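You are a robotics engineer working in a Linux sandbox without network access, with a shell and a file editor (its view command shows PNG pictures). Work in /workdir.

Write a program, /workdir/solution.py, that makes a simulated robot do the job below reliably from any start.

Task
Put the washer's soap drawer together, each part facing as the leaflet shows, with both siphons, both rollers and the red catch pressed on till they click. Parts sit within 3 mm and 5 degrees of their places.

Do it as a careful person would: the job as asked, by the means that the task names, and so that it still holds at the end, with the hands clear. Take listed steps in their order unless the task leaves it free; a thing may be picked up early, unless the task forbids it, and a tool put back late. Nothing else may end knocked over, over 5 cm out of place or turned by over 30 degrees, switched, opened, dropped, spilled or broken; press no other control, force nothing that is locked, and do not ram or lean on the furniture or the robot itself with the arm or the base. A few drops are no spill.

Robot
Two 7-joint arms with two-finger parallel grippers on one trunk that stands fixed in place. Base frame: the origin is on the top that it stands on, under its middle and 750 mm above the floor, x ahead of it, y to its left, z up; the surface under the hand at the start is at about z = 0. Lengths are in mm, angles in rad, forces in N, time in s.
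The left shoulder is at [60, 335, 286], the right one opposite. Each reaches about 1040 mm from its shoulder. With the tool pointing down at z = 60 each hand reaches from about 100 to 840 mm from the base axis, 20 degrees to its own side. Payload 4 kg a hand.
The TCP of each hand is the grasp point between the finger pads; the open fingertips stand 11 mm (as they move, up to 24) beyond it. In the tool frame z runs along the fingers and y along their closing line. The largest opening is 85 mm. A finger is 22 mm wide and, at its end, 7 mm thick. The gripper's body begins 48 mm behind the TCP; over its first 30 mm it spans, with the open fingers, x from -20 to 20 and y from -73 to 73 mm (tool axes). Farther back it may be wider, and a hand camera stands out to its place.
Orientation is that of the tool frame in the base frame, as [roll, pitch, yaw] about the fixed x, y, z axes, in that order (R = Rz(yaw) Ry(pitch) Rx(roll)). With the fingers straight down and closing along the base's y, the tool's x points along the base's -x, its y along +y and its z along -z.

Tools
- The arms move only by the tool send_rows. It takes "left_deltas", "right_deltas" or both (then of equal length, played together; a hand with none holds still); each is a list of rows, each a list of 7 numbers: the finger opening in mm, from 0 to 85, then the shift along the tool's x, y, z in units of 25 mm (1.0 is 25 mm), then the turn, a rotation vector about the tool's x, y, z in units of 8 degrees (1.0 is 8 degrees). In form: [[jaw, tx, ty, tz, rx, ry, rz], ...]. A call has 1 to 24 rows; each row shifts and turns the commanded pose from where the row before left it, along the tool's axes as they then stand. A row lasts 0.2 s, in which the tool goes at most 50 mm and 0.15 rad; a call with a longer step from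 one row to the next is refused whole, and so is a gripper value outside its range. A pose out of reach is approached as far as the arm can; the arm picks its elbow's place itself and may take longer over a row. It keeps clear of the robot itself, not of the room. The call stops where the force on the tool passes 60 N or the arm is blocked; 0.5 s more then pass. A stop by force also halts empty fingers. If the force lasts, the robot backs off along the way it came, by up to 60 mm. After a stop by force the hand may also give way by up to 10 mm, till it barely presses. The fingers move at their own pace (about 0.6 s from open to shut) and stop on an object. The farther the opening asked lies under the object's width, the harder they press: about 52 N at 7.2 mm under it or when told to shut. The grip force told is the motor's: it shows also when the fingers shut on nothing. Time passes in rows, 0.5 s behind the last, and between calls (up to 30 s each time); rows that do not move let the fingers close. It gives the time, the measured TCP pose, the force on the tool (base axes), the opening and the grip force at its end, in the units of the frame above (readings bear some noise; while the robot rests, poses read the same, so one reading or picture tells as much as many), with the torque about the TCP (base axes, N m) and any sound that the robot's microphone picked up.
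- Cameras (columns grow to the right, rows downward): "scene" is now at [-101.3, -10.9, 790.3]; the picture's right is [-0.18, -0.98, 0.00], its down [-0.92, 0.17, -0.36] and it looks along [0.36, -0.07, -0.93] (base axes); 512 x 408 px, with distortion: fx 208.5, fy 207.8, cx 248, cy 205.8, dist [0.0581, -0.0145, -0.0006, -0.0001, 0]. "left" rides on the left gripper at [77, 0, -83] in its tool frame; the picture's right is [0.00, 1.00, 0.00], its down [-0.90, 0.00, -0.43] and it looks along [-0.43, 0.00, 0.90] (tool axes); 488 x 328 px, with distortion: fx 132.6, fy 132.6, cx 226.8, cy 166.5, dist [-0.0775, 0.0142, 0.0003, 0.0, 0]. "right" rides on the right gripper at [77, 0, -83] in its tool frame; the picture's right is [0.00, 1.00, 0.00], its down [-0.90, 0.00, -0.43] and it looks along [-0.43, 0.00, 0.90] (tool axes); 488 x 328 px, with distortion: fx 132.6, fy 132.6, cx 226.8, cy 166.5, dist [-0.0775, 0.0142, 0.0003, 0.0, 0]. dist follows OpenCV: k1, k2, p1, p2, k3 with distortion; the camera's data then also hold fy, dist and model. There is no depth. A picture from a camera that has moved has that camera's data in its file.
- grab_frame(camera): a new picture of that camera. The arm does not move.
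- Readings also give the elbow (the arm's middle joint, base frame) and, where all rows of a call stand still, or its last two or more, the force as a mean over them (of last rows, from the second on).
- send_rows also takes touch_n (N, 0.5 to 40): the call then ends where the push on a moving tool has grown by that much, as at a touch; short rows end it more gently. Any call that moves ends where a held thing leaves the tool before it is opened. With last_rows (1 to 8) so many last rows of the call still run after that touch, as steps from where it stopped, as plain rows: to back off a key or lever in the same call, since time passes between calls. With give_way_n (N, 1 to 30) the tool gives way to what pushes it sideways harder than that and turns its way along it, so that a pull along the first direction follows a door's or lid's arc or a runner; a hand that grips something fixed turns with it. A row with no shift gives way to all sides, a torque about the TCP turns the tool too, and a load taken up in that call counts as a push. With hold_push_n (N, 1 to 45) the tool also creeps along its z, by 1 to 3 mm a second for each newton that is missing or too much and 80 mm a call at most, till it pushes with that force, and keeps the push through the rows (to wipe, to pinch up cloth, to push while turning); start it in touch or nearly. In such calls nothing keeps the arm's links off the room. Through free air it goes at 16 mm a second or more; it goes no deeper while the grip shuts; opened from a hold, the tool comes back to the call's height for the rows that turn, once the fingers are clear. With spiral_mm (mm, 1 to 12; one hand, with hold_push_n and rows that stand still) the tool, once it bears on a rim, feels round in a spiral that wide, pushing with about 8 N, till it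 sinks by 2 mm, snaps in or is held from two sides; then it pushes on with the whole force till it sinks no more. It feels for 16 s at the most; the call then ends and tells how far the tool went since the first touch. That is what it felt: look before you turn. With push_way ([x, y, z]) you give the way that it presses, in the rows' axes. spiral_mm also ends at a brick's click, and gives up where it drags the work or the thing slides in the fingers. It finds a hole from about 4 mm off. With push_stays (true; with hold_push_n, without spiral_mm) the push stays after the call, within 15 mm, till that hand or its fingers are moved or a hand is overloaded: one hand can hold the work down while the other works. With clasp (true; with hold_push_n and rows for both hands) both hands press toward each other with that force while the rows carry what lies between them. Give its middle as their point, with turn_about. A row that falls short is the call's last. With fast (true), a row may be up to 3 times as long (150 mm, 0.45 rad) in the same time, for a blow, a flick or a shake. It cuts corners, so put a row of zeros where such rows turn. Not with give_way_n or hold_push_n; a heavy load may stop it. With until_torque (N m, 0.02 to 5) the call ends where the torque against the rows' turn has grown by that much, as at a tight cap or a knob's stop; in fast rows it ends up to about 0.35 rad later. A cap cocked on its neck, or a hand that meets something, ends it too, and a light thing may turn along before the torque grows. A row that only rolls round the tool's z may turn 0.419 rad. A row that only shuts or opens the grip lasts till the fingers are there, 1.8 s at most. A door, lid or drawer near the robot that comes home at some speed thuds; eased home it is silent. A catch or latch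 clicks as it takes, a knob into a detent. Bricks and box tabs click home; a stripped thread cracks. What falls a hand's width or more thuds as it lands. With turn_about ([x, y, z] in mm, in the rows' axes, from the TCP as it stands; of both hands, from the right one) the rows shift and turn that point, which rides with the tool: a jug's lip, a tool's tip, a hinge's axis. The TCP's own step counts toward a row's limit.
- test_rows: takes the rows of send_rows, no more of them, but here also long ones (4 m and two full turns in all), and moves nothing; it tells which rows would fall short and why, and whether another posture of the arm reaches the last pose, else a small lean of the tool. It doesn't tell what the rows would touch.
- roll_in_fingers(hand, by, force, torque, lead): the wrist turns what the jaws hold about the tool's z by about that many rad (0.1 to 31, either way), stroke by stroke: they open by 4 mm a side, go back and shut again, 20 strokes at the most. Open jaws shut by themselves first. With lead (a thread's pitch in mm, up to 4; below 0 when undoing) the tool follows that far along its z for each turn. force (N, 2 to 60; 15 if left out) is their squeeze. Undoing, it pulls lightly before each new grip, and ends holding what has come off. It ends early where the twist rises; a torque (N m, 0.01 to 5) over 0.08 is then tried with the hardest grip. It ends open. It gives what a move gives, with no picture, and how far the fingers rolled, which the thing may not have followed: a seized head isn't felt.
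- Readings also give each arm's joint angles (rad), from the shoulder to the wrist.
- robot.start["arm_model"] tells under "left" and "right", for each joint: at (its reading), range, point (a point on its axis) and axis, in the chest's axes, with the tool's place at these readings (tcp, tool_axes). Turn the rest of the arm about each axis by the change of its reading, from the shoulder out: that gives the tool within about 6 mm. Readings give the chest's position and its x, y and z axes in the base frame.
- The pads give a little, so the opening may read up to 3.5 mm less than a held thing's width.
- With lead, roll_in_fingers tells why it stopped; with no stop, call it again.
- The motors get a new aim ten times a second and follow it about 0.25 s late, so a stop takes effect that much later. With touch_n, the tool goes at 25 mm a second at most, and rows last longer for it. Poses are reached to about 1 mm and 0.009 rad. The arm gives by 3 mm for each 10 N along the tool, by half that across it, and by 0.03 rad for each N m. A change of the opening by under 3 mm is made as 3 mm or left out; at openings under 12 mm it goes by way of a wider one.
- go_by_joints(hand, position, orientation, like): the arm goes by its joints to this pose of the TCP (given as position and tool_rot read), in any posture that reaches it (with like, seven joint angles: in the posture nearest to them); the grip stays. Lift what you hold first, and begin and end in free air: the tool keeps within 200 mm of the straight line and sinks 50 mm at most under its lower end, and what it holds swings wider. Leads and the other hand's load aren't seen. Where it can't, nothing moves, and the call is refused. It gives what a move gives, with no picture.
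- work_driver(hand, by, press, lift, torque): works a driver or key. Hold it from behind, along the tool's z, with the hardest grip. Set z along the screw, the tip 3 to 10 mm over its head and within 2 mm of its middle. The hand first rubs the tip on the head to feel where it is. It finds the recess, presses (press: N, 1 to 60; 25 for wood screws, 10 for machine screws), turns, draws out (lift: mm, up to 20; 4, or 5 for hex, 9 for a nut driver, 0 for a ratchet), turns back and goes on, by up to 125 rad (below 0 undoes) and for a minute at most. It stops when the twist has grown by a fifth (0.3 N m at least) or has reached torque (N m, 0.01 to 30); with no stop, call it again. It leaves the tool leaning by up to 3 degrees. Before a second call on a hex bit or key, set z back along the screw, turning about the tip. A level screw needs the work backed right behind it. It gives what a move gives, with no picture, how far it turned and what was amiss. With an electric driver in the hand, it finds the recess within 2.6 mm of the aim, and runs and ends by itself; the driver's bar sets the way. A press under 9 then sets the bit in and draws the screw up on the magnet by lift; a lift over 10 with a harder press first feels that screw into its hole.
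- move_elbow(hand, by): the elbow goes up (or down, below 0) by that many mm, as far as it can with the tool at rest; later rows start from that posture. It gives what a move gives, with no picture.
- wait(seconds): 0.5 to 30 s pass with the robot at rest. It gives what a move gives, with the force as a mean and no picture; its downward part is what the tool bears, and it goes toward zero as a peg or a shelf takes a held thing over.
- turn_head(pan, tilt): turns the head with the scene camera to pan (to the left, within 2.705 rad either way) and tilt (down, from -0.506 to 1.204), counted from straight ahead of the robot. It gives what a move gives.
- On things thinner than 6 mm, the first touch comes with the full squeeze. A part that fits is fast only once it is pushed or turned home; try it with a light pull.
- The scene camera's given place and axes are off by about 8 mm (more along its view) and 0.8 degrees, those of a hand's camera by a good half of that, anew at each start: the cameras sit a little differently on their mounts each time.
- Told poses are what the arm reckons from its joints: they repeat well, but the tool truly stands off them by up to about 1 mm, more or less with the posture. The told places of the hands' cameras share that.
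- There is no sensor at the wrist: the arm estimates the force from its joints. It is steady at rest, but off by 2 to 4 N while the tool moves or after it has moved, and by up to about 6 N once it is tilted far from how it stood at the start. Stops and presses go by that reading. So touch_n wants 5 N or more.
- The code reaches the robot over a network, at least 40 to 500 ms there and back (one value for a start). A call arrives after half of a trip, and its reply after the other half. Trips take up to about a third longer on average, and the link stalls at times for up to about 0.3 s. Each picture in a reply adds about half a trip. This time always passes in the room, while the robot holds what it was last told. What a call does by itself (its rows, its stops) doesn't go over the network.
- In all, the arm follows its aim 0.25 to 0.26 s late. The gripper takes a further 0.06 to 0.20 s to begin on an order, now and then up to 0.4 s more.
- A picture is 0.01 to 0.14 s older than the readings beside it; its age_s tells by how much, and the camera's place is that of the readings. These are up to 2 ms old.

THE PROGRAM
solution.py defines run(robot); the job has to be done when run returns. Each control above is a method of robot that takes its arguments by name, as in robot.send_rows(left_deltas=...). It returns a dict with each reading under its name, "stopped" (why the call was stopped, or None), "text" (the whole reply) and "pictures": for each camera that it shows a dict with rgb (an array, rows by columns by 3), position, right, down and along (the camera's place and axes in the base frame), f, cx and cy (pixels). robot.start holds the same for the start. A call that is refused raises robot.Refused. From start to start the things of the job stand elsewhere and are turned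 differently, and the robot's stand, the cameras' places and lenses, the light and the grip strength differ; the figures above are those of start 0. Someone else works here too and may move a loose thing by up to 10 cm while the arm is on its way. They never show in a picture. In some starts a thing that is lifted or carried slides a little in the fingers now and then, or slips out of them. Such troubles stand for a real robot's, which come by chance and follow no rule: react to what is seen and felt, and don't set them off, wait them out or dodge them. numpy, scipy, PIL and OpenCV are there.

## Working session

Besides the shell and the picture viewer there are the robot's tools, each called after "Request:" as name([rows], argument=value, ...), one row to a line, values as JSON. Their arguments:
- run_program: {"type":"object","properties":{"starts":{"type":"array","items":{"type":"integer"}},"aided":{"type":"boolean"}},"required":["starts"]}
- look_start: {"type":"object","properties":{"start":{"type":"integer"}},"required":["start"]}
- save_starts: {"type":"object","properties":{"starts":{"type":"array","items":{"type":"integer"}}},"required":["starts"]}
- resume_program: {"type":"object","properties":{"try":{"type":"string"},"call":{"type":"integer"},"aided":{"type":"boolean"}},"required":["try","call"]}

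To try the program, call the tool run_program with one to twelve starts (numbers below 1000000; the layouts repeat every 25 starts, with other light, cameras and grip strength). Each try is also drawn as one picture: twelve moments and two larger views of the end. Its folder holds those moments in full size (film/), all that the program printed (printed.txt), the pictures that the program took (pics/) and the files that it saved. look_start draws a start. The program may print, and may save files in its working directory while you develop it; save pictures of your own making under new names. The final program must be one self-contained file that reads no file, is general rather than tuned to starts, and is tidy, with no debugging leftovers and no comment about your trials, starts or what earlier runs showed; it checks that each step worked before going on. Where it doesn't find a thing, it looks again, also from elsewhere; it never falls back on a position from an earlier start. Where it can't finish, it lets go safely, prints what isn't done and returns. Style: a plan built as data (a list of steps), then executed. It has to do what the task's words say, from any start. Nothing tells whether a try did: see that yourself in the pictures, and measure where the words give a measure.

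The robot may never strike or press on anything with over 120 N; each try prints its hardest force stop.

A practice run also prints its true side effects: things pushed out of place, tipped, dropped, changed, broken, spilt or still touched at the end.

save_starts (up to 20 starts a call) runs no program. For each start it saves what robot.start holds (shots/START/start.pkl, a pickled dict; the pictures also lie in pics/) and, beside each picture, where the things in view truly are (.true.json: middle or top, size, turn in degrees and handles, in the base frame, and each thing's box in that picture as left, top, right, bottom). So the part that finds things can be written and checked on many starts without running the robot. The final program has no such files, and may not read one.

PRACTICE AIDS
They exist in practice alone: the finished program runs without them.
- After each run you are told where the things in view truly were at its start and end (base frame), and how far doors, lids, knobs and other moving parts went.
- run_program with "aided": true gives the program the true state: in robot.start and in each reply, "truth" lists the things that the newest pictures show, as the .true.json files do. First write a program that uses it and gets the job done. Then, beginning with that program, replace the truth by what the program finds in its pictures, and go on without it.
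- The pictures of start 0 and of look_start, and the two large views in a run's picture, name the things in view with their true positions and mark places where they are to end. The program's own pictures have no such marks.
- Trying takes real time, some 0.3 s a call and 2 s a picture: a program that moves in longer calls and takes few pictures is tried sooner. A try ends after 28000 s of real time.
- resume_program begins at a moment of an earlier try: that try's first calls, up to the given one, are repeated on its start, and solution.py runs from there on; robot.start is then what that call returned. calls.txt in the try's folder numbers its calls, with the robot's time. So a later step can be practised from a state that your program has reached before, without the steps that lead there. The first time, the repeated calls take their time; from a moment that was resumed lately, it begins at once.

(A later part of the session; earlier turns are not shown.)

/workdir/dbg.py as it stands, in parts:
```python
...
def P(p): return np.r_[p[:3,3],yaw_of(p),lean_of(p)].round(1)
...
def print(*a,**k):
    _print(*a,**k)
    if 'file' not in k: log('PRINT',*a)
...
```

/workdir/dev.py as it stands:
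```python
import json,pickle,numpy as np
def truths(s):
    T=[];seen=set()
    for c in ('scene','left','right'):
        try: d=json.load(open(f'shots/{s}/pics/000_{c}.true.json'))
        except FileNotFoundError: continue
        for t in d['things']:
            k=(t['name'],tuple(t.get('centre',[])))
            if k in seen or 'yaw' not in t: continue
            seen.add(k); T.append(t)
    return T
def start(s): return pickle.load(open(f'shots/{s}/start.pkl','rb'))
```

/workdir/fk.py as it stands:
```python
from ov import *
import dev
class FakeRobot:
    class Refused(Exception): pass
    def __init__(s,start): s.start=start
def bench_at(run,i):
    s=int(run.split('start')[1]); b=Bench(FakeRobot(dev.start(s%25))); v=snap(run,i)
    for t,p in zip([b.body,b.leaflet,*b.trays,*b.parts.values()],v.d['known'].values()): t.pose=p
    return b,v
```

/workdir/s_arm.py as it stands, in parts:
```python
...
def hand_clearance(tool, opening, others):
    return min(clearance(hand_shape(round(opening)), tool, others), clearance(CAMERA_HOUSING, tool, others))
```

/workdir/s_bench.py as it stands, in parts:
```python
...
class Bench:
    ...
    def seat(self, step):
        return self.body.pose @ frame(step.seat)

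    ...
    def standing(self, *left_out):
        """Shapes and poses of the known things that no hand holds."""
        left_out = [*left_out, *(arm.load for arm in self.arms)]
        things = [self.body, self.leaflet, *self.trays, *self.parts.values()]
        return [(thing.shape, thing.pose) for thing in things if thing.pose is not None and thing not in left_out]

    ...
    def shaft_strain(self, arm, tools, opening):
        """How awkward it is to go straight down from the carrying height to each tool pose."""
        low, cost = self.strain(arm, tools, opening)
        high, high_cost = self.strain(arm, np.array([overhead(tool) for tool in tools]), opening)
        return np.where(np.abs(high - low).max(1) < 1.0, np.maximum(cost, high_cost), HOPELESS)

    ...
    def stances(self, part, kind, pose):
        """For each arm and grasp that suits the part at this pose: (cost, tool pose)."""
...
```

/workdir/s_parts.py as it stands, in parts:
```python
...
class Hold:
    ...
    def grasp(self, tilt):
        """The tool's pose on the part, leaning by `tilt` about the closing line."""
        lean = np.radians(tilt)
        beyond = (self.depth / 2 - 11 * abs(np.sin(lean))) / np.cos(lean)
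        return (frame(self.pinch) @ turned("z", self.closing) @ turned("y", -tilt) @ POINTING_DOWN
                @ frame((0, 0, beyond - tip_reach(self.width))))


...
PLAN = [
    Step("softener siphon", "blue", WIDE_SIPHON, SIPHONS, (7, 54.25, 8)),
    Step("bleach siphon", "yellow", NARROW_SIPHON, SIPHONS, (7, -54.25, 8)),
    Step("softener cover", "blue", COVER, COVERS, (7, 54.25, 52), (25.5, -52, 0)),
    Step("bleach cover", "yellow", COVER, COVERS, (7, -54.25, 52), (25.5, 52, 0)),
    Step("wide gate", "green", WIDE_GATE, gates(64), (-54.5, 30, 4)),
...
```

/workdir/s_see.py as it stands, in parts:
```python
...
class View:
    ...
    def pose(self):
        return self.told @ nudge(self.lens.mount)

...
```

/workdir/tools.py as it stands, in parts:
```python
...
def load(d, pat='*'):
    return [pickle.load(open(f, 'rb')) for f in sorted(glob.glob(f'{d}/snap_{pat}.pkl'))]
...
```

```bash
cd /workdir && cat > t3.py <<'EOF'
import json,glob,numpy as np
for s in range(25):
    seen={}
    for f in glob.glob(f'shots/{s}/**/*.true.json',recursive=True):
        d=json.load(open(f)); d=d if isinstance(d,list) else d.get('things',d)
        for t in d: seen.setdefault(t['name'],t)
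    job=('siphon','cover','gate','roller','catch','panel','drawer','tray')
    print(s,[(n,[round(x) for x in t.get('centre',t.get('top',[0]))],[round(x) for x in t.get('size',[])]) for n,t in seen.items() if not any(j in n for j in job)])
EOF
python t3.py | cut -c1-330
```

```text
0 []
1 []
2 []
3 []
4 []
5 []
6 []
7 [('spray bottle trigger', [450, -799, 97], [])]
8 []
9 [('spray bottle trigger', [500, -799, 97], [])]
10 []
11 []
12 []
13 []
14 []
15 [('spray bottle trigger', [400, -798, 97], [])]
16 []
17 []
18 []
19 []
20 []
21 []
22 []
23 []
24 [('spray bottle trigger', [450, -749, 97], [])]
```

```bash
cd /workdir && grep -n -i -E "spray|stopped.*(force|blocked)" runs/024_start6/log.txt | cut -c1-240 | head; cat runs/024_start6/printed.txt | tail -5 | cut -c1-400; ls runs/024_start6 | grep -v snap; cat > t4.py <<'EOF'
from fk import *
b,v=bench_at('022_start31',36)
import itertools
print(v.d['t'],{k:(P(p).round(0).tolist() if p is not None else None) for k,p in v.d['known'].items()})
step=PLAN[3]; part=b.parts[step]; others=b.standing(part)
for arm,hold,tilt in itertools.product(b.arms,step.kind.holds,(0,20,-20,30,-30)):
    tool=part.pose@hold.grasp(tilt)
    print(arm.name,hold.closing,tilt,b.shaft_strain(arm,tool[None],20),[round(min(hand_clearance(tool,o,[x]) for o in(11.7,20.7)),1) for x in others])
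print(len(b.stances(part,step.kind,b.seat(step))))
EOF
OMP_NUM_THREADS=1 python t4.py
```

```text
180:[583 c172]   ~~MOVED spray bottle [450.0, -785.0, 7.0] -90.0 0 -> [453.0, -776.0, 7.0] -125.0 0 [-128.0, 142.0]
TRUTH BAD ['softener siphon', 'bleach siphon', 'softener cover', 'bleach cover', 'wide gate', 'narrow gate', 'left roller', 'right roller', 'release catch', 'front panel']
sim 945s real 1010s
calls.txt
film
film.png
log.txt
pics
printed.txt
solution.py
331.7 {'drawer body0': [289.0, -119.0, 0.0, -79.0, 0.0], 'leaflet1': [493.0, -100.0, 0.0, -90.0, 36.0], 'tray2': [333.0, -417.0, 0.0, 97.0, 0.0], 'tray3': [323.0, 220.0, 0.0, -80.0, 0.0], 'softener siphon4': [344.0, -115.0, 8.0, -79.0, 0.0], 'bleach siphon5': [237.0, -136.0, 8.0, -79.0, 0.0], 'softener cover6': [344.0, -115.0, 52.0, -79.0, 0.0], 'bleach cover7': [378.0, 177.0, 11.0, -156.0, 3.0], 'wide gate8': [426.0, 192.0, 4.0, -82.0, 0.0], 'narrow gate9': [412.0, 282.0, 4.0, 98.0, 0.0], 'left roller10': [319.0, -362.0, 4.0, 113.0, 0.0], 'right roller11': [252.0, -341.0, 4.0, 77.0, 0.0], 'release catch12': [403.0, -352.0, 4.0, -83.0, 0.0], 'front panel13': [334.0, -441.0, 4.0, 7.0, 0.0]}
left 90 0 [0.] [np.float64(17.7), np.float64(17.7), np.float64(17.7), np.float64(13.7), np.float64(17.7), np.float64(17.7), np.float64(17.7), np.float64(-5.0), np.float64(17.7), np.float64(17.7), np.float64(17.7), np.float64(17.7), np.float64(17.7)]
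left 90 20 [0.82] [np.float64(18.1), np.float64(18.1), np.float64(18.1), np.float64(14.1), np.float64(18.1), np.float64(18.1), np.float64(18.1), np.float64(0.3), np.float64(18.0), np.float64(18.1), np.float64(18.1), np.float64(18.1), np.float64(18.1)]
left 90 -20 [0.] [np.float64(17.8), np.float64(17.8), np.float64(17.8), np.float64(13.8), np.float64(17.8), np.float64(17.8), np.float64(17.8), np.float64(-1.7), np.float64(17.8), np.float64(17.8), np.float64(17.8), np.float64(17.8), np.float64(17.8)]
left 90 30 [99.] [np.float64(18.1), np.float64(18.1), np.float64(18.1), np.float64(14.1), np.float64(18.1), np.float64(18.1), np.float64(18.1), np.float64(4.2), np.float64(12.8), np.float64(18.1), np.float64(18.1), np.float64(18.1), np.float64(18.1)]
left 90 -30 [0.02] [np.float64(17.9), np.float64(17.9), np.float64(17.9), np.float64(13.9), np.float64(17.9), np.float64(17.9), np.float64(17.9), np.float64(-1.6), np.float64(17.9), np.float64(17.9), np.float64(17.9), np.float64(17.9), np.float64(17.9)]
left 270 0 [0.] [np.float64(17.7), np.float64(17.7), np.float64(17.7), np.float64(13.7), np.float64(17.7), np.float64(17.7), np.float64(17.7), np.float64(-5.0), np.float64(17.7), np.float64(17.7), np.float64(17.7), np.float64(17.7), np.float64(17.7)]
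left 270 20 [0.] [np.float64(17.8), np.float64(17.8), np.float64(17.8), np.float64(13.8), np.float64(17.8), np.float64(17.8), np.float64(17.8), np.float64(-1.7), np.float64(17.8), np.float64(17.8), np.float64(17.8), np.float64(17.8), np.float64(17.8)]
left 270 -20 [0.82] [np.float64(18.1), np.float64(18.1), np.float64(18.1), np.float64(14.1), np.float64(18.1), np.float64(18.1), np.float64(18.1), np.float64(0.3), np.float64(18.1), np.float64(18.1), np.float64(18.1), np.float64(18.1), np.float64(18.1)]
left 270 30 [0.29] [np.float64(17.9), np.float64(17.9), np.float64(17.9), np.float64(13.9), np.float64(17.9), np.float64(17.9), np.float64(17.9), np.float64(-1.6), np.float64(17.9), np.float64(17.9), np.float64(17.9), np.float64(17.9), np.float64(17.9)]
left 270 -30 [99.] [np.float64(18.1), np.float64(18.1), np.float64(18.1), np.float64(14.1), np.float64(18.1), np.float64(18.1), np.float64(18.1), np.float64(4.2), np.float64(12.8), np.float64(18.1), np.float64(18.1), np.float64(18.1), np.float64(18.1)]
right 90 0 [0.] [np.float64(17.7), np.float64(17.7), np.float64(17.7), np.float64(13.7), np.float64(17.7), np.float64(17.7), np.float64(17.7), np.float64(-5.0), np.float64(17.7), np.float64(17.7), np.float64(17.7), np.float64(17.7), np.float64(17.7)]
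right 90 20 [0.14] [np.float64(18.1), np.float64(18.1), np.float64(18.1), np.float64(14.1), np.float64(18.1), np.float64(18.1), np.float64(18.1), np.float64(0.3), np.float64(18.0), np.float64(18.1), np.float64(18.1), np.float64(18.1), np.float64(18.1)]
right 90 -20 [0.] [np.float64(17.8), np.float64(17.8), np.float64(17.8), np.float64(13.8), np.float64(17.8), np.float64(17.8), np.float64(17.8), np.float64(-1.7), np.float64(17.8), np.float64(17.8), np.float64(17.8), np.float64(17.8), np.float64(17.8)]
right 90 30 [99.] [np.float64(18.1), np.float64(18.1), np.float64(18.1), np.float64(14.1), np.float64(18.1), np.float64(18.1), np.float64(18.1), np.float64(4.2), np.float64(12.8), np.float64(18.1), np.float64(18.1), np.float64(18.1), np.float64(18.1)]
right 90 -30 [0.] [np.float64(17.9), np.float64(17.9), np.float64(17.9), np.float64(13.9), np.float64(17.9), np.float64(17.9), np.float64(17.9), np.float64(-1.6), np.float64(17.9), np.float64(17.9), np.float64(17.9), np.float64(17.9), np.float64(17.9)]
right 270 0 [0.] [np.float64(17.7), np.float64(17.7), np.float64(17.7), np.float64(13.7), np.float64(17.7), np.float64(17.7), np.float64(17.7), np.float64(-5.0), np.float64(17.7), np.float64(17.7), np.float64(17.7), np.float64(17.7), np.float64(17.7)]
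right 270 20 [0.] [np.float64(17.8), np.float64(17.8), np.float64(17.8), np.float64(13.8), np.float64(17.8), np.float64(17.8), np.float64(17.8), np.float64(-1.7), np.float64(17.8), np.float64(17.8), np.float64(17.8), np.float64(17.8), np.float64(17.8)]
right 270 -20 [0.14] [np.float64(18.1), np.float64(18.1), np.float64(18.1), np.float64(14.1), np.float64(18.1), np.float64(18.1), np.float64(18.1), np.float64(0.3), np.float64(18.1), np.float64(18.1), np.float64(18.1), np.float64(18.1), np.float64(18.1)]
right 270 30 [0.29] [np.float64(17.9), np.float64(17.9), np.float64(17.9), np.float64(13.9), np.float64(17.9), np.float64(17.9), np.float64(17.9), np.float64(-1.6), np.float64(17.9), np.float64(17.9), np.float64(17.9), np.float64(17.9), np.float64(17.9)]
right 270 -30 [99.] [np.float64(18.1), np.float64(18.1), np.float64(18.1), np.float64(14.1), np.float64(18.1), np.float64(18.1), np.float64(18.1), np.float64(4.2), np.float64(12.8), np.float64(18.1), np.float64(18.1), np.float64(18.1), np.float64(18.1)]
20
```

View /workdir/shots/9/pics/000_scene.png

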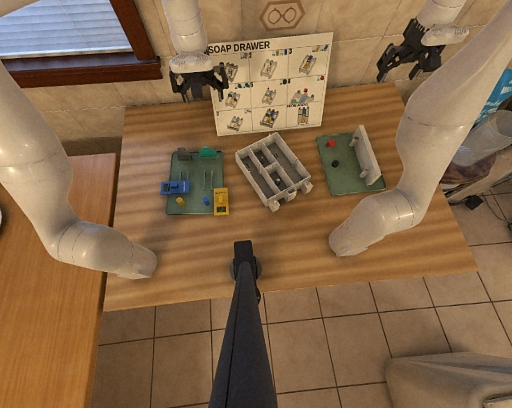

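```bash
cd /workdir && sed -n 128,182p runs/024_start6/log.txt | grep -E "J |>>|MOVED|TROUBLE" | cut -c1-170; grep -l "spray" runs/*/log.txt; cat > t5.py <<'EOF'
from ov import *
seen={}
for d in sorted(glob.glob('runs/02[124]*')+glob.glob('runs/019*')):
    fs=sorted(glob.glob(d+'/snap_*.pkl'))
    for f in fs[::3]:
        for t in pickle.load(open(f,'rb'))['truth'] or []:
            if not any(j in t['name'] for j in('siphon','cover','gate','roller','catch','panel','drawer','tray')):
                seen.setdefault((int(d.split('start')[1])%25,t['name']),(t.get('centre'),t.get('foot_top_z')))
for k in sorted(seen): print(k,seen[k])
EOF
OMP_NUM_THREADS=1 python t5.py | grep -v trigger
```

```text
[427 c124] >> set_down right
[431 c125]    rJ  at [372.2  65.1 185.3] F [ 1.1  0.3 -1.3] w 12.0 g 36.1 
[444 c130] >> take bleach cover
[448 c131]    rJ  at [ 253.1 -277.   339.9] F [-0.5  0.4  0.1] w 20.8 g 0.1 
[463 c132]    lJ  at [379.9 139.9 135. ] F [-0.9  2.5  0.5] w 16.8 g 0.0 
[463 c133]   ~~MOVED bleach cover [377.0, 177.0, 22.0] -155.0 1 -> [380.0, 65.0, 30.0] -90.0 0 [20.0, 40.0]
[466 c135] TROUBLE it lies otherwise than it seemed
[470 c137] >> take wide gate
[484 c138]    lJ  at [498.8 196.2 134.6] F [-1.3 -0.8 -2. ] w 26.0 g 0.0 
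[501 c149]    lJ  at [377.7  25.3 184.2] F [-1.3  1.7  0. ] w 4.0 g 31.9 
[505 c152]   ~~MOVED bleach cover [380.0, 65.0, 30.0] -90.0 0 -> [371.0, 32.0, 13.0] -122.0 5 [0.0, 26.0]
[505 c152]   ~~MOVED wide gate [427.0, 191.0, 42.0] -80.0 0 -> [313.0, 44.0, 6.0] 11.0 90 [0.0, 12.0]
[505 c152]   ~~MOVED bleach siphon [273.0, 13.0, 10.0] -73.0 90 -> [263.0, -17.0, 10.0] -93.0 90 [-1.0, 20.0]
[505 c152] >> look_round
[509 c153]    lJ  at [253.  277.6 340.4] F [ 1.4 -0.4 -0.5] w 10.0 g 0.1 
[521 c154]    rJ  at [321.5 -27.9 199.3] F [-0.3 -0.2  0.9] w 20.8 g 0.1 
[529 c156]    rJ  at [317.2 -47.7 199.5] F [-0.9 -0.2  0. ] w 20.8 g 0.1 
[537 c158]    rJ  at [337.1 -41.3 199.2] F [-0.2  0.1  0.8] w 20.8 g 0.1 
[537 c160] >> look_round
[541 c161]    rJ  at [ 253.  -276.7  339.8] F [0.6 0.2 0.7] w 20.8 g 0.0 
[556 c162]    lJ  at [339.8  50.  140.6] F [0.1 2.2 1.1] w 10.0 g 0.1 
[564 c164]    lJ  at [295.6  64.6 139.8] F [-0.7  1.3 -0.7] w 10.0 g 0.1 
[571 c166]    lJ  at [304.7  18.9 140. ] F [-1.4  0.5  0. ] w 10.0 g 0.0 
[571 c168] >> take narrow gate
[580 c169]    rJ  at [ 326.6 -774.7  134.5] F [-0.3 -0.4  1. ] w 20.8 g 0.0 
[583 c172]   ~~MOVED spray bottle [450.0, -785.0, 7.0] -90.0 0 -> [453.0, -776.0, 7.0] -125.0 0 [-128.0, 142.0]
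[583 c172] TROUBLE it isn't where it was seen
runs/014_start21/log.txt
runs/024_start6/log.txt
(0, 'plastic pitcher') ([350.0, -944.0, -28.0], [-128.0, 72.0])
(0, 'spray bottle') ([450.0, -785.0, 7.0], [-128.0, 142.0])
(1, 'spray bottle') ([450.0, -785.0, 7.0], [-128.0, 142.0])
(2, 'brush head shell') ([175.0, 190.0, -194.0], [-224.0, -164.0])
(2, 'bug lantern base') ([170.0, -370.0, -201.0], [-224.0, -178.0])
(2, 'enamel canner') ([500.0, -340.0, -174.0], [-224.0, -124.0])
(2, 'jar rack') ([170.0, -590.0, -182.0], [-224.0, -140.0])
(2, 'plastic pitcher') ([350.0, -1044.0, -28.0], [-128.0, 72.0])
(2, 'spray bottle') ([450.0, -885.0, 7.0], [-128.0, 142.0])
(2, 'water filter base') ([170.0, -110.0, -196.0], [-224.0, -168.0])
(3, 'plastic pitcher') ([350.0, -944.0, -28.0], [-128.0, 72.0])
(3, 'spray bottle') ([450.0, -785.0, 7.0], [-128.0, 142.0])
(4, 'brush head shell') ([175.0, 290.0, -194.0], [-224.0, -164.0])
(4, 'bug lantern base') ([170.0, -270.0, -201.0], [-224.0, -178.0])
(4, 'enamel canner') ([500.0, -240.0, -174.0], [-224.0, -124.0])
(4, 'jar rack') ([170.0, -490.0, -182.0], [-224.0, -140.0])
(4, 'spray bottle') ([450.0, -785.0, 7.0], [-128.0, 142.0])
(4, 'water filter base') ([170.0, -10.0, -196.0], [-224.0, -168.0])
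(5, 'plastic pitcher') ([351.0, -944.0, -28.0], [-128.0, 72.0])
(5, 'spray bottle') ([450.0, -785.0, 7.0], [-128.0, 142.0])
(6, 'plastic pitcher') ([350.0, -944.0, -28.0], [-128.0, 72.0])
(6, 'spray bottle') ([450.0, -785.0, 7.0], [-128.0, 142.0])
(7, 'plastic pitcher') ([350.0, -994.0, -28.0], [-128.0, 72.0])
(7, 'spray bottle') ([450.0, -835.0, 7.0], [-128.0, 142.0])
(8, 'spray bottle') ([400.0, -735.0, 7.0], [-128.0, 142.0])
(9, 'spray bottle') ([500.0, -835.0, 7.0], [-128.0, 142.0])
(10, 'ice melt pouch') ([535.0, -970.0, 7.0], [-128.0, 142.0])
(10, 'plastic pitcher') ([350.0, -944.0, -28.0], [-128.0, 72.0])
(10, 'spray bottle') ([450.0, -785.0, 7.0], [-128.0, 142.0])
(11, 'spray bottle') ([500.0, -785.0, 7.0], [-128.0, 142.0])
(12, 'spray bottle') ([400.0, -735.0, 7.0], [-128.0, 142.0])
(13, 'blind slat') ([-50.0, 869.0, 335.0], None)
(13, 'bug lantern base') ([382.0, -353.0, -201.0], [-224.0, -178.0])
(13, 'jar rack') ([538.0, -509.0, -182.0], [-224.0, -140.0])
(13, 'spray bottle') ([944.0, -520.0, 7.0], [-128.0, 142.0])
(13, 'water filter base') ([198.0, -170.0, -196.0], [-224.0, -168.0])
(14, 'spray bottle') ([400.0, -785.0, 7.0], [-128.0, 142.0])
(15, 'plastic pitcher') ([301.0, -994.0, -28.0], [-128.0, 72.0])
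(15, 'spray bottle') ([400.0, -835.0, 7.0], [-128.0, 142.0])
(17, 'spray bottle') ([450.0, -785.0, 7.0], [-128.0, 142.0])
(18, 'spray bottle') ([400.0, -735.0, 7.0], [-128.0, 142.0])
(19, 'plastic pitcher') ([300.0, -894.0, -28.0], [-128.0, 72.0])
(19, 'spray bottle') ([400.0, -735.0, 7.0], [-128.0, 142.0])
(21, 'spray bottle') ([500.0, -535.0, 7.0], [-128.0, 142.0])
(22, 'spray bottle') ([450.0, -785.0, 7.0], [-128.0, 142.0])
(23, 'spray bottle') ([500.0, -535.0, 7.0], [-128.0, 142.0])
```

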